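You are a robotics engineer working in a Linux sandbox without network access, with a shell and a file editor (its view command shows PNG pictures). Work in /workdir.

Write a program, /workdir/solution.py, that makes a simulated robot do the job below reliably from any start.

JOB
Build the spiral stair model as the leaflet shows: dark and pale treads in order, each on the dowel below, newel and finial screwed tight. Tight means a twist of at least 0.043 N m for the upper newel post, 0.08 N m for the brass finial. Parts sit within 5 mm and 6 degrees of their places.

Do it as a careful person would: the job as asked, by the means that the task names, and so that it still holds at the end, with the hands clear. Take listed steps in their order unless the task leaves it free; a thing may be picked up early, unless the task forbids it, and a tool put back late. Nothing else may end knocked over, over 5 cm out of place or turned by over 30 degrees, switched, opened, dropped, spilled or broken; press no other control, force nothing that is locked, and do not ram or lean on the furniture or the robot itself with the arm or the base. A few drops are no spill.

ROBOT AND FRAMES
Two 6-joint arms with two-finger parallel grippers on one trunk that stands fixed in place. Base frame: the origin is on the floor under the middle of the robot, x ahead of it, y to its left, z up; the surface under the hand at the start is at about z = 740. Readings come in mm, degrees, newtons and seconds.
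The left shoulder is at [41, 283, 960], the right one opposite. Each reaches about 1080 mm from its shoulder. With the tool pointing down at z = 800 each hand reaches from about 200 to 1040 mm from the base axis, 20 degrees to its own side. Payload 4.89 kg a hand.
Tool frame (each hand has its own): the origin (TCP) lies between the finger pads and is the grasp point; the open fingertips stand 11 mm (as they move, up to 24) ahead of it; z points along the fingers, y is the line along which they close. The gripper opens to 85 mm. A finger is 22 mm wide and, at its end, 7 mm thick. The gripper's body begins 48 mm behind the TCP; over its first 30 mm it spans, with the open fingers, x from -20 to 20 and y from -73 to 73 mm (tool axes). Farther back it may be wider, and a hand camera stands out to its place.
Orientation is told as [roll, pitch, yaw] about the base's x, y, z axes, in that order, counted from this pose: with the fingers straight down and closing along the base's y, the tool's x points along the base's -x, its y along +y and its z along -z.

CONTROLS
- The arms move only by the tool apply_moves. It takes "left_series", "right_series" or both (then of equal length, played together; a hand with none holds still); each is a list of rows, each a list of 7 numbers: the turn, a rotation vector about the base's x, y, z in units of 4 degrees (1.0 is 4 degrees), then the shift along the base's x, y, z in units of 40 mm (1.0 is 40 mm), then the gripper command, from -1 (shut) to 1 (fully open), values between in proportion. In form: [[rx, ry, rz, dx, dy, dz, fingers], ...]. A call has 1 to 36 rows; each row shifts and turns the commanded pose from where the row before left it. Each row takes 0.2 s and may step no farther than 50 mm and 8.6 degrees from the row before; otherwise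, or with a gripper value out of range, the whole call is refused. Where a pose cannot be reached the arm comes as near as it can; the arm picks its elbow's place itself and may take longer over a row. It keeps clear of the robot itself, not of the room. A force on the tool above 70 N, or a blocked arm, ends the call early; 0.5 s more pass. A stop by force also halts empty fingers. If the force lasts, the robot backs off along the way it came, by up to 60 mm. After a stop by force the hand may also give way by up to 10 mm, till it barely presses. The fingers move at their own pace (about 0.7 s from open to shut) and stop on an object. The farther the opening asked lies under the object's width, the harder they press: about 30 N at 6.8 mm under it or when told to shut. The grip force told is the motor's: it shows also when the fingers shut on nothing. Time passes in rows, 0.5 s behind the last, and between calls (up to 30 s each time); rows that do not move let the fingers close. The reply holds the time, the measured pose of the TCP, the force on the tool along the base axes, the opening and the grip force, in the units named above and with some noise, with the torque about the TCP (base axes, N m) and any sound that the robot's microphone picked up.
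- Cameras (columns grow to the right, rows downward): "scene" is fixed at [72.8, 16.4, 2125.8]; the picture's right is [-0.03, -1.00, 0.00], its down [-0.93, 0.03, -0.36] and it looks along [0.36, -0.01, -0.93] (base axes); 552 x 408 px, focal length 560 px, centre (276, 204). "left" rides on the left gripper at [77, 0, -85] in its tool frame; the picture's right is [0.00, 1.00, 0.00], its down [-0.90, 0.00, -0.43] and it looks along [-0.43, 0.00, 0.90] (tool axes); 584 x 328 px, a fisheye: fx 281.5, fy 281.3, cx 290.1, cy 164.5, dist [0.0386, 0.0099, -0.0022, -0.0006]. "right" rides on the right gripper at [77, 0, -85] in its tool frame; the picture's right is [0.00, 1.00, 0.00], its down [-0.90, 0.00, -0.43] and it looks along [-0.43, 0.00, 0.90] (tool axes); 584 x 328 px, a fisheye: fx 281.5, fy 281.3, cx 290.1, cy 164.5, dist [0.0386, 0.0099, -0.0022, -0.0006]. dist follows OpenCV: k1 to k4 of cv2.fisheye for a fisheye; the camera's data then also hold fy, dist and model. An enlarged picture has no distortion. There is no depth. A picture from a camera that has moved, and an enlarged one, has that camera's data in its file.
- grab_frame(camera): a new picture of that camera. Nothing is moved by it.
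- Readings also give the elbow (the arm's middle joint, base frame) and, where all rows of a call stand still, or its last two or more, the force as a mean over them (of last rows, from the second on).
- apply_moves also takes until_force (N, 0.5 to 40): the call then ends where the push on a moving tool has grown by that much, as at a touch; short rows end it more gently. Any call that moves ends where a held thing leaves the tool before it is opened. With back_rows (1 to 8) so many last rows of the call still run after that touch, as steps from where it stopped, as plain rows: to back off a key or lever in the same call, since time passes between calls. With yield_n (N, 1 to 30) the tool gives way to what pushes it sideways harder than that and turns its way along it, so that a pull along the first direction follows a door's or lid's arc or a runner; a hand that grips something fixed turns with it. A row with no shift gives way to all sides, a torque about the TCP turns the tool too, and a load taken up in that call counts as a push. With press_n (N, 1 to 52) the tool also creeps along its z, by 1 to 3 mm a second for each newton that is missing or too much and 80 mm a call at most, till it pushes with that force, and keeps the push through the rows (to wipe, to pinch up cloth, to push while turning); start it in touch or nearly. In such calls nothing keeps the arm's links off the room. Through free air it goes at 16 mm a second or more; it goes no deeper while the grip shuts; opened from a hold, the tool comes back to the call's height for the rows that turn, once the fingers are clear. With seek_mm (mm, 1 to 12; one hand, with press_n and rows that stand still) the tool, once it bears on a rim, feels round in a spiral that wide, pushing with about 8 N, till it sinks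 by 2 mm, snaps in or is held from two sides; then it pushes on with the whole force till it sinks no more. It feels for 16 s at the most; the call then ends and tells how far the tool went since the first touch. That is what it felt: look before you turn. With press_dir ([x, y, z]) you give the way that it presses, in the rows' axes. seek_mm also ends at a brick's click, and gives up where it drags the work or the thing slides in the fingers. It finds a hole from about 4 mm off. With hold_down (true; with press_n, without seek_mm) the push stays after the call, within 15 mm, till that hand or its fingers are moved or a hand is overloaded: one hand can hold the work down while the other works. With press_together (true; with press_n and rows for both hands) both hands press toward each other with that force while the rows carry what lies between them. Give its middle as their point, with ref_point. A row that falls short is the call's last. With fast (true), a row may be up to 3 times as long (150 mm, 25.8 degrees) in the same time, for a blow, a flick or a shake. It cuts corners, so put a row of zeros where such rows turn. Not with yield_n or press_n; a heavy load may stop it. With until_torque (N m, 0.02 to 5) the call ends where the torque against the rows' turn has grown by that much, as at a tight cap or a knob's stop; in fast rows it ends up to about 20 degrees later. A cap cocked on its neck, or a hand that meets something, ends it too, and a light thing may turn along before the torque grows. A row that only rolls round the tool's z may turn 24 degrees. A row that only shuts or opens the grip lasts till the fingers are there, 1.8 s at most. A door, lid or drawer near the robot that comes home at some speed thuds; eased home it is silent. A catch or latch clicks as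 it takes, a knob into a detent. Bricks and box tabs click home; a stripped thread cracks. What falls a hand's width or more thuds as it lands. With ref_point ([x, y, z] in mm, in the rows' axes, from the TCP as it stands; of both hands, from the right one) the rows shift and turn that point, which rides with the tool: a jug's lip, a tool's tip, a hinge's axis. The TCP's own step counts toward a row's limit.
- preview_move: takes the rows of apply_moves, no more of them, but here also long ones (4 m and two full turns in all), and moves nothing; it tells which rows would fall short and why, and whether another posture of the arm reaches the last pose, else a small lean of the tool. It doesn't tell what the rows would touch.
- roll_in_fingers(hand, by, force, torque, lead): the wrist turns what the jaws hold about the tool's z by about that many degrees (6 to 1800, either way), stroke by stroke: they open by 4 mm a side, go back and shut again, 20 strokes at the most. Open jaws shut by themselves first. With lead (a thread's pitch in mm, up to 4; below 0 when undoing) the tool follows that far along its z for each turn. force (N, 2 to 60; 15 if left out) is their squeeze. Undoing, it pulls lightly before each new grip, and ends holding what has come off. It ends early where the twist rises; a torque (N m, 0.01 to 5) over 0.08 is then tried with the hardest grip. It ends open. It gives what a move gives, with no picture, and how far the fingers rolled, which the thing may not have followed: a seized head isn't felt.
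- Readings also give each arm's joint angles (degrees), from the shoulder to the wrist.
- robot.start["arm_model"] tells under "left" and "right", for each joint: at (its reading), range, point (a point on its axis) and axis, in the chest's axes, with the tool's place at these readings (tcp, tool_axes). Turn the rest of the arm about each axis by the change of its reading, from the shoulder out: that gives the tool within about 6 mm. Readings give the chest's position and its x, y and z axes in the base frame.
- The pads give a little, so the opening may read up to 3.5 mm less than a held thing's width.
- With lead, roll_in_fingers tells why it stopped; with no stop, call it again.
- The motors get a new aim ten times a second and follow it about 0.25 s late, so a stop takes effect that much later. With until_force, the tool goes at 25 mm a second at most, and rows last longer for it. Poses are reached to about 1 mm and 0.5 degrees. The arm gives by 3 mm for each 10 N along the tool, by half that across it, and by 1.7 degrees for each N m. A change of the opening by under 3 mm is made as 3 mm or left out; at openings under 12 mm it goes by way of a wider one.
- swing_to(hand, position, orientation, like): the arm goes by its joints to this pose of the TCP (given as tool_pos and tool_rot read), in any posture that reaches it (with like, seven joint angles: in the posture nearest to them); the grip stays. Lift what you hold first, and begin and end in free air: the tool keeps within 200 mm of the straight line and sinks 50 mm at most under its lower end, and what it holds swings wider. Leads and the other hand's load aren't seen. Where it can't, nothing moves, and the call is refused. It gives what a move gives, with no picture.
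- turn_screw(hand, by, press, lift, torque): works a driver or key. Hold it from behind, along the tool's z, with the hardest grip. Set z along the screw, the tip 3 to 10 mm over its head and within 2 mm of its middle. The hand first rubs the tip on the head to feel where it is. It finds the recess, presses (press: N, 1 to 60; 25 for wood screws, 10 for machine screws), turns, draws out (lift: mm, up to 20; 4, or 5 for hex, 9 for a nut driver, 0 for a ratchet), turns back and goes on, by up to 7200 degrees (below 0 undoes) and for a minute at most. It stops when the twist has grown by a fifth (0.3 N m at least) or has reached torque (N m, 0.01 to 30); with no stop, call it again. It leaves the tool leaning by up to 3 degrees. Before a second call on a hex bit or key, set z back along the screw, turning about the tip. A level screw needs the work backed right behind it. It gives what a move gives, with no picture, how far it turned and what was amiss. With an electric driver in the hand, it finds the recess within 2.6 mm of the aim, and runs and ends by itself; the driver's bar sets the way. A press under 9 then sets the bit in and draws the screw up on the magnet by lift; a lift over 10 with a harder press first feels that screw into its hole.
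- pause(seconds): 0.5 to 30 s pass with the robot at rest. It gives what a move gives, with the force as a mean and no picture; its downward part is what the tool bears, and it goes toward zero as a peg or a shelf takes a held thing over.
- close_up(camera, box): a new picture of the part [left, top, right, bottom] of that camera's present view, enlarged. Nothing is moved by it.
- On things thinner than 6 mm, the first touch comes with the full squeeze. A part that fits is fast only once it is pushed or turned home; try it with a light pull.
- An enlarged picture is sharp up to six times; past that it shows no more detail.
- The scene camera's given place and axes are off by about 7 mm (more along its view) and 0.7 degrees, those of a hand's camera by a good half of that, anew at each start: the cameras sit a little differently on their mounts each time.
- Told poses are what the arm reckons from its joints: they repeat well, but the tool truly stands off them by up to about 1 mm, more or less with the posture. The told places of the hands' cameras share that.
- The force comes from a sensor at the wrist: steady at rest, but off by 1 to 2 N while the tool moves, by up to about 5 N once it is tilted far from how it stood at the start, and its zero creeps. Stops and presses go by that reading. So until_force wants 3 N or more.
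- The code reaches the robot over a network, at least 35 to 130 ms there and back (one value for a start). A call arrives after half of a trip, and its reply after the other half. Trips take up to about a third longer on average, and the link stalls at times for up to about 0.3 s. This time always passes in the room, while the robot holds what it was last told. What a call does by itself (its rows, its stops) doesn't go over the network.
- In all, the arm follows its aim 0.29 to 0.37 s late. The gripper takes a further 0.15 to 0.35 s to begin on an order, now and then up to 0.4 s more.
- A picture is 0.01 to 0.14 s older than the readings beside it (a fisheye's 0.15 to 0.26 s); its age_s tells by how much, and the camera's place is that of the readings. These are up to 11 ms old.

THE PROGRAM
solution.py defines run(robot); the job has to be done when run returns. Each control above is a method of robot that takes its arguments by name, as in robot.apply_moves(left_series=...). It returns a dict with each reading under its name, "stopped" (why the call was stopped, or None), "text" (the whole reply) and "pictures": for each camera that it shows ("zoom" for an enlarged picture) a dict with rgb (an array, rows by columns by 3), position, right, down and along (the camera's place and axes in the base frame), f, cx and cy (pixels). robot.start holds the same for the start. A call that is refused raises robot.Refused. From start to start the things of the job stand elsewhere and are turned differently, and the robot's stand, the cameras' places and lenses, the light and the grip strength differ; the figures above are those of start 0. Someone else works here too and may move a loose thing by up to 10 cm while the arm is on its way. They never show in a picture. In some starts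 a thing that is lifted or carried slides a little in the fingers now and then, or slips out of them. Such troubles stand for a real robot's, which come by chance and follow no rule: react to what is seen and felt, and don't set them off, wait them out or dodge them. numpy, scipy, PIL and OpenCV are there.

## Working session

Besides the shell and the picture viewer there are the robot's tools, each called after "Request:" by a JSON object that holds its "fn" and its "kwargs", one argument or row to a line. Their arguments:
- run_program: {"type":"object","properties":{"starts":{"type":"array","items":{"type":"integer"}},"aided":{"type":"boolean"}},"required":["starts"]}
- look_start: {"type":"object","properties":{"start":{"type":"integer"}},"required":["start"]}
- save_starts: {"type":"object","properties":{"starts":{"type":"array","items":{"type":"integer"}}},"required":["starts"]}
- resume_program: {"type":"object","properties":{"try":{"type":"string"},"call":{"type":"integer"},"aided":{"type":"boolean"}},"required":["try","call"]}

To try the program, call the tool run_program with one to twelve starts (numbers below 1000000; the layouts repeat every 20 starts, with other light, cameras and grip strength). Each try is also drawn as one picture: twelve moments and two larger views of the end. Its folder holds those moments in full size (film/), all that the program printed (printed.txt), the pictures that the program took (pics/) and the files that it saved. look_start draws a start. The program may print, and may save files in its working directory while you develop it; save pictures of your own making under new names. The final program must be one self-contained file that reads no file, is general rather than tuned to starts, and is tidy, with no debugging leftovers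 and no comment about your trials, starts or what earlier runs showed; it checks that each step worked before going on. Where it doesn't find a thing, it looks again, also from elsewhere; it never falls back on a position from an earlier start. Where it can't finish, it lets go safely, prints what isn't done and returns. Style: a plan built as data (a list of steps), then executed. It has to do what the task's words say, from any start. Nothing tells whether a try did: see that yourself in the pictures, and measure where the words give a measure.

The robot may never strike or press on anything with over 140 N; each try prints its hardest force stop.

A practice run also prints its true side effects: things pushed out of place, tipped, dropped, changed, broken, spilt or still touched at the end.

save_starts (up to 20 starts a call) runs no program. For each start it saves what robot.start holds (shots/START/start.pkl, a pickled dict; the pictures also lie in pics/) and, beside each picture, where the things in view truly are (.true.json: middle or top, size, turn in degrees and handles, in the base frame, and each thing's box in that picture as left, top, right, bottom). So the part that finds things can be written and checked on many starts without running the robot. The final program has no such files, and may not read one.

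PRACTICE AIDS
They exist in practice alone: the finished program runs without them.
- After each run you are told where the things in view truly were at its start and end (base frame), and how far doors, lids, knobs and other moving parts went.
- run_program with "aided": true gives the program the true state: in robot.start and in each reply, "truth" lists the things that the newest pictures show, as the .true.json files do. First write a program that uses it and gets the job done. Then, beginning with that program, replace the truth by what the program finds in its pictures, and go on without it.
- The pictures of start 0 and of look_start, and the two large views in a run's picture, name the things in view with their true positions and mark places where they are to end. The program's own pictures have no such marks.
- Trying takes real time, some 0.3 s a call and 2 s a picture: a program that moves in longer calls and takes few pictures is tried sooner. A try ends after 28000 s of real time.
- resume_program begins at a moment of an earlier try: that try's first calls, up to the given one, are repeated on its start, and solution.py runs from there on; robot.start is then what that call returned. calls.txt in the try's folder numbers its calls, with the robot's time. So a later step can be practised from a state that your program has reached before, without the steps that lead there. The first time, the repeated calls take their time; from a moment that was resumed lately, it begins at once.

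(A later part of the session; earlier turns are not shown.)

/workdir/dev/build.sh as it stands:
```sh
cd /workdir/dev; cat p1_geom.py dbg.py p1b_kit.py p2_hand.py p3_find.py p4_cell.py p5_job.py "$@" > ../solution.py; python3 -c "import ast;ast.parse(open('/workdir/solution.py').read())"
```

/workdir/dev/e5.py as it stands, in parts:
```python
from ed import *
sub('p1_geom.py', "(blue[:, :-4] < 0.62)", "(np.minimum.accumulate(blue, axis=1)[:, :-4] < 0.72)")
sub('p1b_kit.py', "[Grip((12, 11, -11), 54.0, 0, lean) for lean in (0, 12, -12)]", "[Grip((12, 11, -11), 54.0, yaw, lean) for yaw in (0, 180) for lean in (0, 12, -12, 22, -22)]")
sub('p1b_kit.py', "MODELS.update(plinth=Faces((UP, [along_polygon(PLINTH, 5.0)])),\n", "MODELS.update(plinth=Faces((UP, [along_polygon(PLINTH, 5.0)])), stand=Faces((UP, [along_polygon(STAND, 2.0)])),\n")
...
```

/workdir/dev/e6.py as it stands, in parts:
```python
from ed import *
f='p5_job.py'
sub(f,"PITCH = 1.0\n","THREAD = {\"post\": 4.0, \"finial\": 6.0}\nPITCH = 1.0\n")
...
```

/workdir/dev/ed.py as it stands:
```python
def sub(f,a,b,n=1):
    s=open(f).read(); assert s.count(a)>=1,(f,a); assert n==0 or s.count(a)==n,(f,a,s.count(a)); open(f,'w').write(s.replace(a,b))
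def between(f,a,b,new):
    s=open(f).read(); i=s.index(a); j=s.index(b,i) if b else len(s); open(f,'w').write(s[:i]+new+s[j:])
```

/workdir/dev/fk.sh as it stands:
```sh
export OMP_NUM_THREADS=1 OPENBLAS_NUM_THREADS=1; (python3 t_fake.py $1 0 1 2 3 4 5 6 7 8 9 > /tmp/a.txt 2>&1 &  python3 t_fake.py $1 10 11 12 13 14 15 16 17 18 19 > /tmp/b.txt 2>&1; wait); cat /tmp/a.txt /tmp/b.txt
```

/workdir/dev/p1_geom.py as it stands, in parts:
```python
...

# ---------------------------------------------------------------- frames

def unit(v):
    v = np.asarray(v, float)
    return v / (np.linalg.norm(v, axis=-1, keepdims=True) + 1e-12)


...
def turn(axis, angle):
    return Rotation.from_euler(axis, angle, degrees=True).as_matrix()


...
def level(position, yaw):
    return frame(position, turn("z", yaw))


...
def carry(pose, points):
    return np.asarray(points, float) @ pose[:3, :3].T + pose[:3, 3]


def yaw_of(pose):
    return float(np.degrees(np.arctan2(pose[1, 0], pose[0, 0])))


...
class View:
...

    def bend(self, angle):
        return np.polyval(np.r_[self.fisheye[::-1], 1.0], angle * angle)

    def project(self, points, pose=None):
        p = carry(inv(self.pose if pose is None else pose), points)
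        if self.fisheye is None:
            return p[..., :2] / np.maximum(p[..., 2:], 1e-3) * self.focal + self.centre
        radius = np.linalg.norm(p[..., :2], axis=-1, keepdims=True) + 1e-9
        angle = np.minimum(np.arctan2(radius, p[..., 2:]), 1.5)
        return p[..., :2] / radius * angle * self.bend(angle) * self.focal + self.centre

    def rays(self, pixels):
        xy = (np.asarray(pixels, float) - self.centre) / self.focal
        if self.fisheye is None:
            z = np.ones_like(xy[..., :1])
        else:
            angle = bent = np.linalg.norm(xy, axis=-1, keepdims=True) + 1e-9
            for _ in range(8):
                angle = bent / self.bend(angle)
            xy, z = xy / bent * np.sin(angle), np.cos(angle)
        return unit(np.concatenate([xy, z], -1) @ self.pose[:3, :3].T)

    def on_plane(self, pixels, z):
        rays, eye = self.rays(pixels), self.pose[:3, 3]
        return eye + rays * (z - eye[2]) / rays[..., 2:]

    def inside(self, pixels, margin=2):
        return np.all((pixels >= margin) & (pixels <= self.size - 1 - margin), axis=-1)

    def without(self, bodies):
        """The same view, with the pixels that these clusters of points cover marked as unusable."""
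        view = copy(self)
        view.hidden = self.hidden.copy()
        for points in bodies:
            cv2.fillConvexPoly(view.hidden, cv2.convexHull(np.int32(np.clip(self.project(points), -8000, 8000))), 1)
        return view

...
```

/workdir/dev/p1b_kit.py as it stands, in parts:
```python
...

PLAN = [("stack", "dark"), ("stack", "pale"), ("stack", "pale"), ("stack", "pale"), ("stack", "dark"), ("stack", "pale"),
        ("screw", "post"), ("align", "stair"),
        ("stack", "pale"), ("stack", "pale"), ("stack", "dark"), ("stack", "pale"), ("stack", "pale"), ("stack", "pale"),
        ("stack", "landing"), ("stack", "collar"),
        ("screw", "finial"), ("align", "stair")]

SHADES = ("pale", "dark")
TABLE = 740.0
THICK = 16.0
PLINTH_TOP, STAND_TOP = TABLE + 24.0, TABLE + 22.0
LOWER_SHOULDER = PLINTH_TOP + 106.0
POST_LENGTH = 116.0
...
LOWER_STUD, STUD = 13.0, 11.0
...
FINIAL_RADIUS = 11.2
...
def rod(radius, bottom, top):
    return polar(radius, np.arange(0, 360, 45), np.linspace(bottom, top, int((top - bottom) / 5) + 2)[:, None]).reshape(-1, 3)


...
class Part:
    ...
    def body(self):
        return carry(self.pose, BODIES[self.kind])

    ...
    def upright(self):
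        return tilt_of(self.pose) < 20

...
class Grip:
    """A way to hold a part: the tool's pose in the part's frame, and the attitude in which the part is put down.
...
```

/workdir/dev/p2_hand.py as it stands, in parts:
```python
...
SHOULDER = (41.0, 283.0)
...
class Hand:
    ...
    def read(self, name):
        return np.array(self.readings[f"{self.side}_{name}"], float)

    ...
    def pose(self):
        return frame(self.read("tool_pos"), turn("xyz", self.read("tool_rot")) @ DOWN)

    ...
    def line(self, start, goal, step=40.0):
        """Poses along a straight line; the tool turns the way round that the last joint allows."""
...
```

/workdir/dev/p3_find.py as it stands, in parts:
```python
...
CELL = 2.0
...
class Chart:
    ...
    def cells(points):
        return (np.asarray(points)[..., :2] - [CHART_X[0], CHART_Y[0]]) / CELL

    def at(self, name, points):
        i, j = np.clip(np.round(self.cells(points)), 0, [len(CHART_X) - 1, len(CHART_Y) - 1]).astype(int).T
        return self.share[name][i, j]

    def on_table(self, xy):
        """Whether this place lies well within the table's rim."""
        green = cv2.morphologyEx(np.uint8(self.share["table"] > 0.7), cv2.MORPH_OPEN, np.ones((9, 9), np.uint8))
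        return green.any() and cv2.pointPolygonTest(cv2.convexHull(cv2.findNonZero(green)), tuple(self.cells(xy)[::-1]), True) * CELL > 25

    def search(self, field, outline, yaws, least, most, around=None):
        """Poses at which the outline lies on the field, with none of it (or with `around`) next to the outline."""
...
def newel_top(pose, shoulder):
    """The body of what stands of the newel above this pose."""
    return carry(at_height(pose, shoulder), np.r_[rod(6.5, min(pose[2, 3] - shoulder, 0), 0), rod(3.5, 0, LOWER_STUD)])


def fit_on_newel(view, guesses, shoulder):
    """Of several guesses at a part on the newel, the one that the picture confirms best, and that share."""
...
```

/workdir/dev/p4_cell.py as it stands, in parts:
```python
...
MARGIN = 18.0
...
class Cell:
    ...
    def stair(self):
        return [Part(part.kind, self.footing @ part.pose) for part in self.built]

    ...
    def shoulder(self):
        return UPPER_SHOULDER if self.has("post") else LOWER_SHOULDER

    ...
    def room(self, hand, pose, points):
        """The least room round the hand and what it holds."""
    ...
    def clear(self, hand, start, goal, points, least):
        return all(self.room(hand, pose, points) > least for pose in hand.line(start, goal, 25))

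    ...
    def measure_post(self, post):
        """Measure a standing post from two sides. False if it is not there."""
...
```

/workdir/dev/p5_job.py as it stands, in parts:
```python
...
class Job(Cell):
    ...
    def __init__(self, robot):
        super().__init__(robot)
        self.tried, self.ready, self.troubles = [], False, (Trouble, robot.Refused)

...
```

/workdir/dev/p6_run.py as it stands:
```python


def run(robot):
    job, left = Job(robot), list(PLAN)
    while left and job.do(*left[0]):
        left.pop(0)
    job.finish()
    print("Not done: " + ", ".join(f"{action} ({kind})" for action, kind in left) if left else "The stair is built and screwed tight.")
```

Request:
{"fn": "resume_program", "kwargs": {
  "try": "026_start153",
  "call": 539
}}

```text
start 153: the program ran to its end; ended at 1705 s after 118 calls; force stops 0; side effects: none; picture: runs/028_start153/film.png
truly, at the start (base frame, mm): stair model plinth middle [573.0, -3.0, 810.0], turned 95.0 degrees; dark stair tread middle [455.0, 188.0, 751.0], turned 85.0 degrees; pale stair tread middle [593.0, 172.0, 751.0], turned 87.0 degrees; pale stair tread middle [738.0, -221.0, 751.0], turned -94.0 degrees; pale stair tread middle [734.0, -21.0, 751.0], turned 86.0 degrees; dark stair tread middle [581.0, -422.0, 751.0], turned 106.0 degrees; pale stair tread middle [738.0, 436.0, 751.0], turned 108.0 degrees; pale stair tread middle [811.0, 27.0, 751.0], turned -77.0 degrees; pale stair tread middle [725.0, 121.0, 751.0], turned 98.0 degrees; dark stair tread middle [589.0, -194.0, 751.0], turned 120.0 degrees; pale stair tread middle [903.0, -331.0, 751.0], turned -73.0 degrees; pale stair tread middle [532.0, 362.0, 751.0], turned 84.0 degrees; pale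 stair tread middle [630.0, -300.0, 751.0], turned 4.0 degrees; stair landing middle [777.0, 267.0, 769.0], turned 103.0 degrees; brass collar middle [739.0, -398.0, 746.0], turned 16.0 degrees; upper newel post middle [820.0, -150.0, 807.0], turned -90.0 degrees
truly, at the end (base frame, mm): stair model plinth middle [573.0, -3.0, 810.0], turned 95.0 degrees; dark stair tread middle [565.0, 34.0, 839.0], turned 103.0 degrees; pale stair tread middle [595.0, 28.0, 807.0], turned 54.0 degrees; pale stair tread middle [540.0, 16.0, 871.0], turned 150.0 degrees; pale stair tread middle [606.0, 16.0, 791.0], turned 29.0 degrees; dark stair tread middle [536.0, -14.0, 902.0], turned -162.0 degrees; pale stair tread middle [557.0, -37.0, 934.0], turned -115.0 degrees; pale stair tread middle [550.0, 28.0, 855.0], turned 126.0 degrees; pale stair tread middle [581.0, 34.0, 823.0], turned 78.0 degrees; dark stair tread middle [611.0, 0.0, 775.0], turned 4.0 degrees; pale stair tread middle [572.0, -41.0, 950.0], turned -91.0 degrees; pale stair tread middle [544.0, -28.0, 918.0], turned -139.0 degrees; pale stair tread middle [535.0, 1.0, 886.0], turned 174.0 degrees; stair landing middle [602.0, -45.0, 983.0], turned -67.0 degrees; brass collar middle [573.0, -3.0, 978.0], turned -167.0 degrees; upper newel post middle [573.0, -3.0, 934.0], turned -86.0 degrees
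no finial part is to be had; looking again
```

```bash
cd /workdir/runs/028_start153; cat log.txt | cut -c1-220; cat printed.txt
```

```text
pushed finial right 105 -10 0
!! TROUBLE no finial part is to be had t 1290.70
stock br
plinth by landing [1.22 -0.08 -1.10] 0.14 0.88 twist was 0.00
brass finial [819.2 -101.1 751.2] [0.69 0.73 0.02] 1.00
inspect finial [-0.10 -0.43 -0.01] 0.24 0.98
grip right (13, 0, 0) 21.60
stopped right ): the force on the tool changed by as much as was asked; the commanded  [504.6 -220.3 766.5] [0.50 0.80 0.60]
stopped right ): the force on the tool changed by as much as was asked; the commanded  [504.6 -220.3 766.5] [0.20 0.60 0.50]
stopped right ): the force on the tool changed by as much as was asked; the commanded  [504.7 -220.3 766.5] [0.30 0.60 1.20]
put down [-0.18 0.07 0.69]
inspect finial [0.84 -1.38 -0.00] 1.46 0.79
grip right (11, 0, 60) 22.50
stopped right ): the force on the tool changed by as much as was asked; the commanded  [498.1 -220.8 771.4] [1.70 1.10 1.30]
put down [0.68 -0.80 -0.81]
inspect finial [-0.14 -1.65 -0.04] 0.03 0.76
grip right (0, 0, 0) 21.90
sight [-0.21 -1.22 0.20] [0.20 0.37 -0.00] 0.93 newel [-0.08 -0.32] 0.79
stopped right ): the force on the tool changed by as much as was asked; the commanded  [571.2 -2.80 1020.8] [0.50 0.70 0.90]
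stopped right ): the force on the tool changed by as much as was asked; the commanded  [571.2 -2.80 1020.8] [0.90 0.30 0.80]
stopped right ): the force on the tool changed by as much as was asked; the commanded  [571.2 -2.80 1020.8] [1.00 0.60 1.10]
stopped right ): the force on the tool changed by as much as was asked; the commanded  [571.2 -2.70 1020.8] [0.70 0.20 1.20]
caught [0.05 0.27 6.3]
roll [572.7 -2.90 1020.0] 360.00 None
roll [572.2 -3.1 1019.8] 360.00 None
roll [572.2 -2.90 1019.4] 360.00 None
roll [572.6 -2.90 1018.5] 360.00 None
roll [572.3 -2.80 1017.9] 360.00 None
roll [572.5 -2.90 1016.9] 311.00 the twist at the wrist rose to the torque asked for
roll [571.4 -2.90 1017.1] 6.00 the twist at the wrist rose to the torque asked for
tight 2.56
placed [-0.08 0.24 0.04] 0.00 0.25 0.44
== state 16 t 1675.80 call 647
plinth by plinth [-0.66 -0.38 0.00] 0.36 0.33
plinth by landing [-0.59 -0.27 -1.62] -0.01 0.84 twist was 0.14
no finial part is to be had; looking again
```

View /workdir/runs/028_start153/film.png

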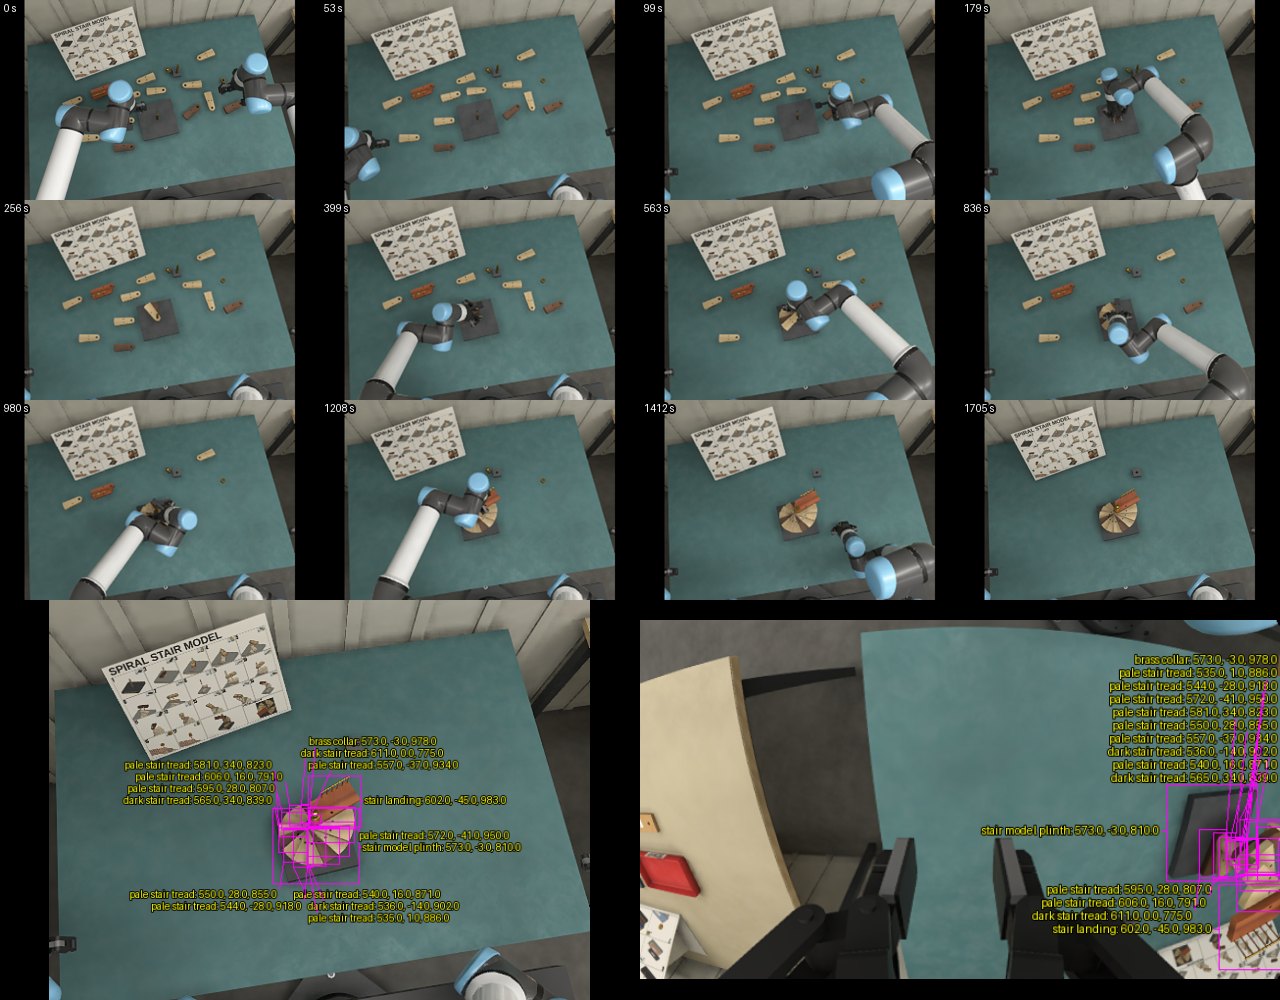

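```bash
cd /workdir/dev; sh build.sh x_a.py
```

```text
(no output)
```

Request:
{"fn": "resume_program", "kwargs": {
  "try": "026_start153",
  "call": 539
}}

```text
start 153: the program ran to its end; ended at 1631 s after 90 calls; force stops 0; side effects: none; picture: runs/029_start153/film.png
truly, at the start (base frame, mm): stair model plinth middle [573.0, -3.0, 810.0], turned 95.0 degrees; dark stair tread middle [455.0, 188.0, 751.0], turned 85.0 degrees; pale stair tread middle [593.0, 172.0, 751.0], turned 87.0 degrees; pale stair tread middle [738.0, -221.0, 751.0], turned -94.0 degrees; pale stair tread middle [734.0, -21.0, 751.0], turned 86.0 degrees; dark stair tread middle [581.0, -422.0, 751.0], turned 106.0 degrees; pale stair tread middle [738.0, 436.0, 751.0], turned 108.0 degrees; pale stair tread middle [811.0, 27.0, 751.0], turned -77.0 degrees; pale stair tread middle [725.0, 121.0, 751.0], turned 98.0 degrees; dark stair tread middle [589.0, -194.0, 751.0], turned 120.0 degrees; pale stair tread middle [903.0, -331.0, 751.0], turned -73.0 degrees; pale stair tread middle [532.0, 362.0, 751.0], turned 84.0 degrees; pale stair tread middle [630.0, -300.0, 751.0], turned 4.0 degrees; stair landing middle [777.0, 267.0, 769.0], turned 103.0 degrees; brass collar middle [739.0, -398.0, 746.0], turned 16.0 degrees; upper newel post middle [820.0, -150.0, 807.0], turned -90.0 degrees
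truly, at the end (base frame, mm): stair model plinth middle [573.0, -3.0, 810.0], turned 95.0 degrees; dark stair tread middle [565.0, 34.0, 839.0], turned 103.0 degrees; pale stair tread middle [595.0, 28.0, 807.0], turned 54.0 degrees; pale stair tread middle [540.0, 16.0, 871.0], turned 150.0 degrees; pale stair tread middle [606.0, 16.0, 791.0], turned 29.0 degrees; dark stair tread middle [536.0, -14.0, 902.0], turned -162.0 degrees; pale stair tread middle [557.0, -37.0, 934.0], turned -115.0 degrees; pale stair tread middle [550.0, 28.0, 855.0], turned 126.0 degrees; pale stair tread middle [581.0, 34.0, 823.0], turned 78.0 degrees; dark stair tread middle [611.0, 0.0, 775.0], turned 4.0 degrees; pale stair tread middle [572.0, -41.0, 950.0], turned -91.0 degrees; pale stair tread middle [544.0, -28.0, 918.0], turned -139.0 degrees; pale stair tread middle [535.0, 1.0, 886.0], turned 174.0 degrees; stair landing middle [602.0, -45.0, 983.0], turned -67.0 degrees; brass collar middle [573.0, -3.0, 978.0], turned -167.0 degrees; upper newel post middle [573.0, -3.0, 934.0], turned -85.0 degrees
```

```bash
cd /workdir/runs/029_start153; cat log.txt | cut -c1-200; cat printed.txt
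```

```text
inspect finial [-0.10 -0.49 -0.01] 0.29 0.94
grip right (20, 0, 0) 22.50
stopped right ): the force on the tool changed by as much as was asked; the commanded  [512.8 -220.1 768.1] [0.20 0.60 1.30]
stopped right ): the force on the tool changed by as much as was asked; the commanded  [512.8 -220.1 768.1] [-0.10 0.10 1.60]
stopped right ): the force on the tool changed by as much as was asked; the commanded  [512.8 -220.1 768.1] [0.00 0.60 1.60]
put down [0.31 -0.56 1.25]
inspect finial [0.71 -1.15 0.00] 1.18 0.79
grip right (11, 0, 60) 22.50
stopped right ): the force on the tool changed by as much as was asked; the commanded  [497.5 -220.8 770.9] [1.70 1.20 1.10]
stopped right ): the force on the tool changed by as much as was asked; the commanded  [497.5 -220.8 770.9] [1.50 1.30 1.10]
stopped right ): the force on the tool changed by as much as was asked; the commanded  [497.4 -220.8 770.9] [1.60 0.80 1.10]
stopped right ): the force on the tool changed by as much as was asked; the commanded  [497.4 -220.8 770.9] [1.90 1.50 1.50]
put down [-0.29 -0.36 -1.17]
inspect finial [-1.24 -1.17 -0.04] 0.04 0.74
grip right (0, 0, 0) 22.50
sight [0.06 -1.08 -0.21] [0.23 -0.71 0.00] 0.89 newel [-0.56 -0.32] 0.80
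stopped right ): the force on the tool changed by as much as was asked; the commanded  [571.4 -2.90 1022.0] [0.40 0.80 0.00]
stopped right ): the force on the tool changed by as much as was asked; the commanded  [571.4 -2.90 1022.0] [0.50 0.70 0.90]
stopped right ): the force on the tool changed by as much as was asked; the commanded  [571.4 -2.80 1022.0] [0.40 0.80 0.80]
stopped right ): the force on the tool changed by as much as was asked; the commanded  [571.4 -2.80 1022.0] [0.60 0.80 0.60]
caught [-0.06 0.09 6.1]
roll [572.8 -2.90 1021.4] 360.00 None
roll [572.9 -3.1 1021.3] 360.00 None
roll [572.4 -2.90 1020.7] 360.00 None
roll [572.6 -3.00 1020.6] 360.00 None
roll [572.4 -3.00 1020.3] 360.00 None
roll [572.7 -3.1 1019.4] 316.00 the twist at the wrist rose to the torque asked for
roll [571.2 -2.70 1019.7] 1.00 the twist at the wrist rose to the torque asked for
tight 3.76
placed [-0.32 0.20 0.06] 0.00 0.37 0.54
== state 16 t 1616.80 call 621
plinth by plinth [0.32 0.65 0.02] 0.06 0.76
plinth by landing [0.18 -0.49 -1.52] 0.24 0.87 twist was 0.00
```

```bash
cd /workdir/dev; cat ed.py; python3 - <<'E'
import re
s=open('p1b_kit.py').read()
a=s.index('PLAN = ['); b=s.index('SHADES =')
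plan=s[a:b].rstrip()+"\n"
s=s[:a]+s[b:]
open('p1b_kit.py','w').write(s)
g=open('p1_geom.py').read()
doc='''"""Builds the spiral stair model with two arms and their hand cameras.

The program surveys the table, then works through PLAN. Each part is measured closely before it is taken, again in the
fingers beside the newel, and once more after it is let go. After any trouble it surveys the table anew and tries again.
Lengths are in mm, angles in degrees; a pose is a 4 x 4 matrix.
"""
'''
k=g.index('\n\n# ------')
g=doc+g[:k]+"\n# The leaflet's steps from the bottom up; after each screwing the treads are brought back into line.\n"+plan+g[k:]
open('p1_geom.py','w').write(g)
j=open('p5_job.py').read()
j=j.replace("(Trouble, robot.Refused)","(Trouble, robot.Refused, ValueError, cv2.error)")
open('p5_job.py','w').write(j)
E
head -30 p1_geom.py
cat > mkfinal.py <<'E'
import re, ast, builtins, symtable
src=''.join(open('/workdir/dev/'+f).read() for f in ('p1_geom.py','p1b_kit.py','p2_hand.py','p3_find.py','p4_cell.py','p5_job.py','p6_run.py'))
out=''.join(l for l in src.splitlines(True) if not re.match(r'\s*(log\(|self\.name = )',l))
tree=ast.parse(out)
open('/workdir/solution.py','w').write(out)
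assert not re.search(r'(?<![.\w])log\(',out)
loads={n.id for n in ast.walk(tree) if isinstance(n,ast.Name) and isinstance(n.ctx,ast.Load)}
attrs={n.attr for n in ast.walk(tree) if isinstance(n,ast.Attribute) and isinstance(n.ctx,ast.Load)}
top=set()
for n in tree.body:
    if isinstance(n,(ast.FunctionDef,ast.ClassDef)): top.add(n.name)
    elif isinstance(n,ast.Assign): top|={m.id for t in n.targets for m in ast.walk(t) if isinstance(m,ast.Name)}
    elif isinstance(n,(ast.Import,ast.ImportFrom)): top|={a.asname or a.name for a in n.names}
print('unused top',top-loads)
for n in ast.walk(tree):
    if isinstance(n,ast.ClassDef):
        print('unused in',n.name,[m.name for m in n.body if isinstance(m,ast.FunctionDef) and m.name not in attrs and not m.name.startswith('__')])
    if isinstance(n,ast.FunctionDef):
        st={m.id for m in ast.walk(n) if isinstance(m,ast.Name) and isinstance(m.ctx,ast.Store)}|{a.arg for a in n.args.args}
        ld={m.id for m in ast.walk(n) if isinstance(m,ast.Name) and isinstance(m.ctx,ast.Load)}
        if st-ld-{'_','self'}: print('unused local',n.name,st-ld-{'_','self'})
print('unused attrs',{n.attr for n in ast.walk(tree) if isinstance(n,ast.Attribute) and isinstance(n.ctx,ast.Store)}-attrs)
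def walk(t):
    for s in t.get_symbols():
        if s.is_global() and s.is_referenced() and s.get_name() not in top and not hasattr(builtins,s.get_name()): print('undefined',t.get_name(),s.get_name())
    for c in t.get_children(): walk(c)
walk(symtable.symtable(out,'s','exec'))
print(len(out.splitlines()),'lines, longest',max(map(len,out.splitlines())))
E
python3 mkfinal.py; awk 'length>140{print FILENAME": "FNR": "length}' ../solution.py
```

```text
def sub(f,a,b,n=1):
    s=open(f).read(); assert s.count(a)>=1,(f,a); assert n==0 or s.count(a)==n,(f,a,s.count(a)); open(f,'w').write(s.replace(a,b))
def between(f,a,b,new):
    s=open(f).read(); i=s.index(a); j=s.index(b,i) if b else len(s); open(f,'w').write(s[:i]+new+s[j:])
"""Builds the spiral stair model with two arms and their hand cameras.

The program surveys the table, then works through PLAN. Each part is measured closely before it is taken, again in the
fingers beside the newel, and once more after it is let go. After any trouble it surveys the table anew and tries again.
Lengths are in mm, angles in degrees; a pose is a 4 x 4 matrix.
"""
from copy import copy
from itertools import islice, product

import cv2
import numpy as np
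from scipy.optimize import least_squares
from scipy.spatial.distance import cdist
from scipy.spatial.transform import Rotation

# The leaflet's steps from the bottom up; after each screwing the treads are brought back into line.
PLAN = [("stack", "dark"), ("stack", "pale"), ("stack", "pale"), ("stack", "pale"), ("stack", "dark"), ("stack", "pale"),
        ("screw", "post"), ("align", "stair"),
        ("stack", "pale"), ("stack", "pale"), ("stack", "dark"), ("stack", "pale"), ("stack", "pale"), ("stack", "pale"),
        ("stack", "landing"), ("stack", "collar"),
        ("screw", "finial"), ("align", "stair")]


# ---------------------------------------------------------------- frames

def unit(v):
    v = np.asarray(v, float)
    return v / (np.linalg.norm(v, axis=-1, keepdims=True) + 1e-12)


unused top {'run'}
unused in View ['on_plane']
unused in Faces []
unused in Turned []
unused in Part []
unused in Grip []
unused in Trouble []
unused in Arm []
unused in Hand []
unused in Chart ['at']
unused in Cell []
unused in Job ['screw', 'align']
unused attrs set()
undefined top kind
undefined top outline
undefined top body
undefined top x
undefined top y
undefined top side
1770 lines, longest 147
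../solution.py: 250: 143
../solution.py: 406: 146
../solution.py: 475: 147
../solution.py: 503: 143
../solution.py: 600: 144
../solution.py: 1229: 143
../solution.py: 1272: 145
../solution.py: 1719: 141
```

```bash
cd /workdir/dev; timeout 560 sh fk.sh 2 | cut -c1-250
```

```text
0 | r32 l32 l32 r32 l32 r32 r0 Sr0 r44m(-20,42) l32 r0> l32 l32 r32(-20,-42) r32 l0 r0 l-30> r0 Sl0 24
1 | r32 l32 l32 r15 r32 l32 r0 Sr0 r48 r32 r32 r32 l15 r0> l32 l0 r0 r60> r0 Sl0 18
2 | r32 l32 r32 r32 r15 r32 r0 Sl0 l48 r32 l32 r32(-20,42) l32 r32 l0 r0 r60> r0 Sl0 20
3 | r32 r32 l32 l32 l32 l32 r0 Sr0 r48 r30m(-20,42) l32 l32 l32 l32 l0 r0 r60> r0 Sl0 18
4 | l32 l32 r32 l32 r15 l32(-20,42) r0 Sr0 r48 r32 r32 r32 l32 r0> l32 l0 r0 r60> r0 Sr0 21
5 | l32 l32 l32 l32(-42,22) r32 r32 r0 Sr0 r48(-20,53) r30m(-20,42) l32(-42,-22) l32 l32 r15> l32 l0 r0(-20,42) r-30> r0 Sr0 19
6 | r32 l32 l32 l15 l32 r32 r0 Sl0 r44m(-20,53) l32 r30m(-20,42) l32 l32 r15> l32 l0 r0 r-30> r0 Sl0 22
7 | r32 l30m(-20,42) r32 r15 l0(-20,-42) r15(-20,42) r0 r44m(-20,53) l32 r44m(-20,53) l32 r32 r32 l12 r0 r60> r0 Sl0 22
8 | r32 l32 r32 r0 l15 r32 r0 Sr0 l48 r32 r32 l32 l32 r32 r0 r0 r60> r0 Sr0 20
9 | r32 r32 l32 l44m(-20,53) l32 r32 r0 Sr0 r44m(-20,53) r32 r32 l32 r32 l32 l0 l0 l-30> r0 Sl0 24
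10 | r32 l32 l32 r32 r32 r15 r0 Sr0 r44m(-20,53) l32 l32 l32 r32 r32 l0 r0 r-30> r0 Sl0 16
11 | l32 l32 l30m(-20,42) r32 r15 r32 r0 Sr0 r44m(-20,42) r32(-20,42) l32 l32 r32 l32 l0 r0(-20,42) r0> r60> r0 Sl0 20
12 | r32 l32 r32 r32 r32 r32 r0 Sr0 r48 r30m(-20,42) l32(-20,-53) l32 r32 l32 l0 r0 r-30> l0 Sr0 17
13 | r32 l32 l32 r32 r32 r32 r0 Sl0 l44m(-20,53) l32 r32 r32 r0.0> r32 r32 l0 r0 r60> r0 Sr0 17
14 | r32 l32 l30m(-20,42) l32 r15 r32 r0 Sr0 r48 r32 l0> r30m(-20,42) r30m(-20,42) r15 l32 l0 r0 r60> r0 Sl0 17
15 | r32 l32 r32 r15m(-20,42) r32 l32 r0 Sr0 r48 r32 l32 l32(-20,42) r32 l32(-20,-42) l0 r0 r25> r-30> r0 Sr0 20
16 r15> | r32 l32 r32 r32 r32 r30m(0,60) r0 Sr0 l48 r32 l30m(-20,42) l30m(-20,42) r32 r32(-20,42) l0(-20,-42) r-15> r0 r-30> r0 Sr0 19
17 | l32 l32 l32 l32 l32 r15 r0 Sl0 r44m(-20,42) r30m(-20,42) l32 r30m(-20,42) l32 r32 l0 r0 r60> r0 Sl0 19
18 | r32 r30m(-20,42) r32 r32 r32 r32 r0 Sr0 r48 r32(-20,42) l30m(-20,42) l30m(-20,42) r-30> r15 l32 l12 r15 r0> l-30> r0 Sr0 22
19 | r32 l32 r32 l32 l32 l32 r0 Sr0 r44m(-20,-42) r32 r32 r32 r15 r30> r15 l0 r0 r60> r0 Sl0 18
```

```bash
cd /workdir/dev; awk 'length>135{print FNR": "$0}' ../solution.py
```

```text
250:                 facing = [np.sum((n[0] * unit(ring * [1, 1, 0]) + [0, 0, n[1]]) * (eye - ring), axis=1) > 0 for n in self.normals[k - 1:k + 1]]
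406:           "finial": rod(FINIAL_RADIUS, 0, 35.5), "plinth": np.r_[slab(PLINTH, TABLE - PLINTH_TOP), rod(6, 0, 106), rod(3, 106, 106 + LOWER_STUD)],
475:         return [Grip((x, 0, 3 - THICK), 32.5, yaw, lean) for x, yaw, leans in ((-9, 0, (32, 15, 48, 0)), (0, 180, (30, 15, 44))) for lean in leans]
500:         return [Grip((12, -y, 5 - THICK), width, 180, lean, within, turn("y", pitch)) for lean, pitch in ((60, 60), (45, 62), (30, 64))]
503:     grips = [Grip((x, y, z - THICK), width + 0.1 * x, yaw, lean) for z in (2.5, 7) for x in (40, 10, 75) for lean in leans for yaw in (0, 180)]
600:         nearest = self.chest + np.c_[np.full(len(points), SHOULDER[0]), np.clip(points[:, 1], -SHOULDER[1], SHOULDER[1]), np.zeros(len(points))]
838:         return green.any() and cv2.pointPolygonTest(cv2.convexHull(cv2.findNonZero(green)), tuple(self.cells(xy)[::-1]), True) * CELL > 25
1147:         return [(cost, end) for cost, end in ends if self.room(hand, end, points) > MARGIN and self.clear(hand, pose, end, points, least)]
1229:         views = [view.without([carry(part.pose, rod(11, -POST_LENGTH, STUD)) for part in self.loose if part.kind == "post"]) for view in views]
1263:         turns = [level((*seen.pose[:2, 3], PLINTH_TOP), yaw_of(seen.pose) + yaw) for yaw in ((0,) if self.built else (0, 90, 180, 270))]
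1272:         view = view.without([newel_top(top.pose, self.shoulder())] + [part.body() for part in self.stair() if part.kind in ("collar", "finial")])
1517:             if kind == "post" and parts and parts[0].upright() and parts[0].pose[2, 3] < LOWER_SHOULDER and not self.measure_post(parts[0]):
1719:         seen, share = fit_on_newel(view, [Part(kind, part.pose @ level((0, 0, 0), yaw)) for part in places for yaw in yaws], self.shoulder())
```

```bash
cd /workdir/dev; mkdir -p bak4; cp p*.py bak4/; python3 - <<'E'
from ed import *
between('p1_geom.py','    def on_plane(','    def inside(','')
between('p3_find.py','    def at(self, name','    def on_table(','')
sub('p1_geom.py','''                facing = [np.sum((n[0] * unit(ring * [1, 1, 0]) + [0, 0, n[1]]) * (eye - ring), axis=1) > 0 for n in self.normals[k - 1:k + 1]]
''','''                facing = [np.sum((n[0] * unit(ring * [1, 1, 0]) + [0, 0, n[1]]) * (eye - ring), axis=1) > 0
                          for n in self.normals[k - 1:k + 1]]
''')
sub('p1b_kit.py','''          "finial": rod(FINIAL_RADIUS, 0, 35.5), "plinth"''','''          "finial": rod(FINIAL_RADIUS, 0, 35.5),
          "plinth"''')
sub('p1b_kit.py','''        return [Grip((x, 0, 3 - THICK), 32.5, yaw, lean) for x, yaw, leans in ((-9, 0, (32, 15, 48, 0)), (0, 180, (30, 15, 44))) for lean in leans]
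''','''        ways = (-9, 0, (32, 15, 48, 0)), (0, 180, (30, 15, 44))
        return [Grip((x, 0, 3 - THICK), 32.5, yaw, lean) for x, yaw, leans in ways for lean in leans]
''')
sub('p1b_kit.py','''        return [Grip((12, -y, 5 - THICK), width, 180, lean, within, turn("y", pitch)) for lean, pitch in ((60, 60), (45, 62), (30, 64))]
''','''        ways = (60, 60), (45, 62), (30, 64)
        return [Grip((12, -y, 5 - THICK), width, 180, lean, within, turn("y", pitch)) for lean, pitch in ways]
''')
sub('p1b_kit.py','''for z in (2.5, 7) for x in (40, 10, 75) for lean in leans for yaw in (0, 180)]''','''for z, x, lean, yaw in product((2.5, 7), (40, 10, 75), leans, (0, 180))]''')
sub('p1b_kit.py','''Grip((x, y, z - THICK), width + 0.1 * x, yaw, lean) for z, x''','''Grip((x, y, z - THICK), width + 0.1 * x, yaw, lean)
             for z, x''')
sub('p2_hand.py','''        nearest = self.chest + np.c_[np.full(len(points), SHOULDER[0]), np.clip(points[:, 1], -SHOULDER[1], SHOULDER[1]), np.zeros(len(points))]
''','''        ahead, aside = SHOULDER
        nearest = self.chest + [(ahead, y, 0) for y in np.clip(points[:, 1], -aside, aside)]
''')
sub('p3_find.py','''        return green.any() and cv2.pointPolygonTest(cv2.convexHull(cv2.findNonZero(green)), tuple(self.cells(xy)[::-1]), True) * CELL > 25
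''','''        place = tuple(self.cells(xy)[::-1])
        return green.any() and cv2.pointPolygonTest(cv2.convexHull(cv2.findNonZero(green)), place, True) * CELL > 25
''')
sub('p4_cell.py','''        return [(cost, end) for cost, end in ends if self.room(hand, end, points) > MARGIN and self.clear(hand, pose, end, points, least)]
''','''        return [(cost, end) for cost, end in ends
                if self.room(hand, end, points) > MARGIN and self.clear(hand, pose, end, points, least)]
''')
sub('p4_cell.py','''        views = [view.without([carry(part.pose, rod(11, -POST_LENGTH, STUD)) for part in self.loose if part.kind == "post"]) for view in views]
''','''        posts = [carry(part.pose, rod(11, -POST_LENGTH, STUD)) for part in self.loose if part.kind == "post"]
        views = [view.without(posts) for view in views]
''')
sub('p4_cell.py','''        turns = [level((*seen.pose[:2, 3], PLINTH_TOP), yaw_of(seen.pose) + yaw) for yaw in ((0,) if self.built else (0, 90, 180, 270))]
''','''        yaws = (0,) if self.built else (0, 90, 180, 270)
        turns = [level((*seen.pose[:2, 3], PLINTH_TOP), yaw_of(seen.pose) + yaw) for yaw in yaws]
''')
sub('p4_cell.py','''        view = view.without([newel_top(top.pose, self.shoulder())] + [part.body() for part in self.stair() if part.kind in ("collar", "finial")])
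''','''        caps = [part.body() for part in self.stair() if part.kind in ("collar", "finial")]
        view = view.without([newel_top(top.pose, self.shoulder())] + caps)
''')
sub('p5_job.py','''            if kind == "post" and parts and parts[0].upright() and parts[0].pose[2, 3] < LOWER_SHOULDER and not self.measure_post(parts[0]):
                self.loose.remove(parts[0])
''','''            standing = kind == "post" and parts and parts[0].upright() and parts[0].pose[2, 3] < LOWER_SHOULDER
            if standing and not self.measure_post(parts[0]):
                self.loose.remove(parts[0])
''')
sub('p5_job.py','''        seen, share = fit_on_newel(view, [Part(kind, part.pose @ level((0, 0, 0), yaw)) for part in places for yaw in yaws], self.shoulder())
''','''        guesses = [Part(kind, part.pose @ level((0, 0, 0), yaw)) for part in places for yaw in yaws]
        seen, share = fit_on_newel(view, guesses, self.shoulder())
''')
E
python3 mkfinal.py | grep -v 'undefined top'; cp /tmp/a.txt /tmp/a0.txt; OMP_NUM_THREADS=1 timeout 400 python3 t_fake.py 2 0 1 2 3 > /tmp/a1.txt; head -4 /tmp/a0.txt; cat /tmp/a1.txt; cp ../solution.py bak4/final1.py
```

```text
unused top {'run'}
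unused in View ['rays']
unused in Faces []
unused in Turned []
unused in Part []
unused in Grip []
unused in Trouble []
unused in Arm []
unused in Hand []
unused in Chart []
unused in Cell []
unused in Job ['screw', 'align']
unused attrs set()
1775 lines, longest 135
0 | r32 l32 l32 r32 l32 r32 r0 Sr0 r44m(-20,42) l32 r0> l32 l32 r32(-20,-42) r32 l0 r0 l-30> r0 Sl0 24
1 | r32 l32 l32 r15 r32 l32 r0 Sr0 r48 r32 r32 r32 l15 r0> l32 l0 r0 r60> r0 Sl0 18
2 | r32 l32 r32 r32 r15 r32 r0 Sl0 l48 r32 l32 r32(-20,42) l32 r32 l0 r0 r60> r0 Sl0 20
3 | r32 r32 l32 l32 l32 l32 r0 Sr0 r48 r30m(-20,42) l32 l32 l32 l32 l0 r0 r60> r0 Sl0 18
0 | r32 l32 l32 r32 l32 r32 r0 Sr0 r44m(-20,42) l32 r0> l32 l32 r32(-20,-42) r32 l0 r0 l-30> r0 Sl0 25
1 | r32 l32 l32 r15 r32 l32 r0 Sr0 r48 r32 r32 r32 l15 r0> l32 l0 r0 r60> r0 Sl0 21
2 | r32 l32 r32 r32 r15 r32 r0 Sl0 l48 r32 l32 r32(-20,42) l32 r32 l0 r0 r60> r0 Sl0 24
3 | r32 r32 l32 l32 l32 l32 r0 Sr0 r48 r30m(-20,42) l32 l32 l32 l32 l0 r0 r60> r0 Sl0 22
```

```bash
cd /workdir/dev; python3 - <<'E'
from ed import *
between('p1_geom.py','    def rays(','    def inside(','')
sub('p1_geom.py','''    def bend(self, angle):
        return np.polyval(np.r_[self.fisheye[::-1], 1.0], angle * angle)

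''','')
sub('p1_geom.py','''        return p[..., :2] / radius * angle * self.bend(angle) * self.focal + self.centre
''','''        bend = np.polyval(np.r_[self.fisheye[::-1], 1.0], angle * angle)
        return p[..., :2] / radius * angle * bend * self.focal + self.centre
''')
E
python3 mkfinal.py | grep -v 'undefined top'; OMP_NUM_THREADS=1 timeout 400 python3 t_fake.py 2 0 1; cp ../solution.py bak4/final1.py; grep -n "open(\|pickle\|truth" ../solution.py; python3 -c "
import importlib.util as u
s=u.spec_from_file_location('s','/workdir/solution.py'); m=u.module_from_spec(s); s.loader.exec_module(m); print(m.run)"
cat > chk.py <<'E'
import re,sys
def check(line):
    it=[(m[0].strip(),*map(float,m[1:])) for m in re.findall(r'([a-z ]+) middle \[([-\d.]+), ([-\d.]+), ([-\d.]+)\], turned ([-\d.]+)',line)]
    p=[i for i in it if 'plinth' in i[0]][0]
    st=sorted([i for i in it if 'tread' in i[0] or 'landing' in i[0]],key=lambda i:i[3])
    w=lambda a:(a+180)%360-180
    print(''.join(i[0][0] for i in st),[round(w(i[4]-(p[4]-90+24*k))) for k,i in enumerate(st)],[round(i[3]-775-16*k) for k,i in enumerate(st[:12])],[(i[0][:7],round(i[1]-p[1]),round(i[2]-p[2]),i[3]) for i in it if i not in st and i is not p],st[-1][3])
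if __name__=='__main__':
    for l in sys.stdin: check(l)
E
ls /workdir/runs/026_start150/
```

```text
unused top {'run'}
unused in View []
unused in Faces []
unused in Turned []
unused in Part []
unused in Grip []
unused in Trouble []
unused in Arm []
unused in Hand []
unused in Chart []
unused in Cell []
unused in Job ['screw', 'align']
unused attrs set()
1762 lines, longest 135
0 | r32 l32 l32 r32 l32 r32 r0 Sr0 r44m(-20,42) l32 r0> l32 l32 r32(-20,-42) r32 l0 r0 l-30> r0 Sl0 26
1 | r32 l32 l32 r15 r32 l32 r0 Sr0 r48 r32 r32 r32 l15 r0> l32 l0 r0 r60> r0 Sl0 21
<function run at 0x7f7a7a7111c0>
calls.txt
film
film.png
log.txt
pics
printed.txt
solution.py
state1.pkl
state10.pkl
state11.pkl
state12.pkl
state13.pkl
state14.pkl
state15.pkl
state16.pkl
state2.pkl
state3.pkl
state4.pkl
state5.pkl
state6.pkl
state7.pkl
state8.pkl
state9.pkl
```

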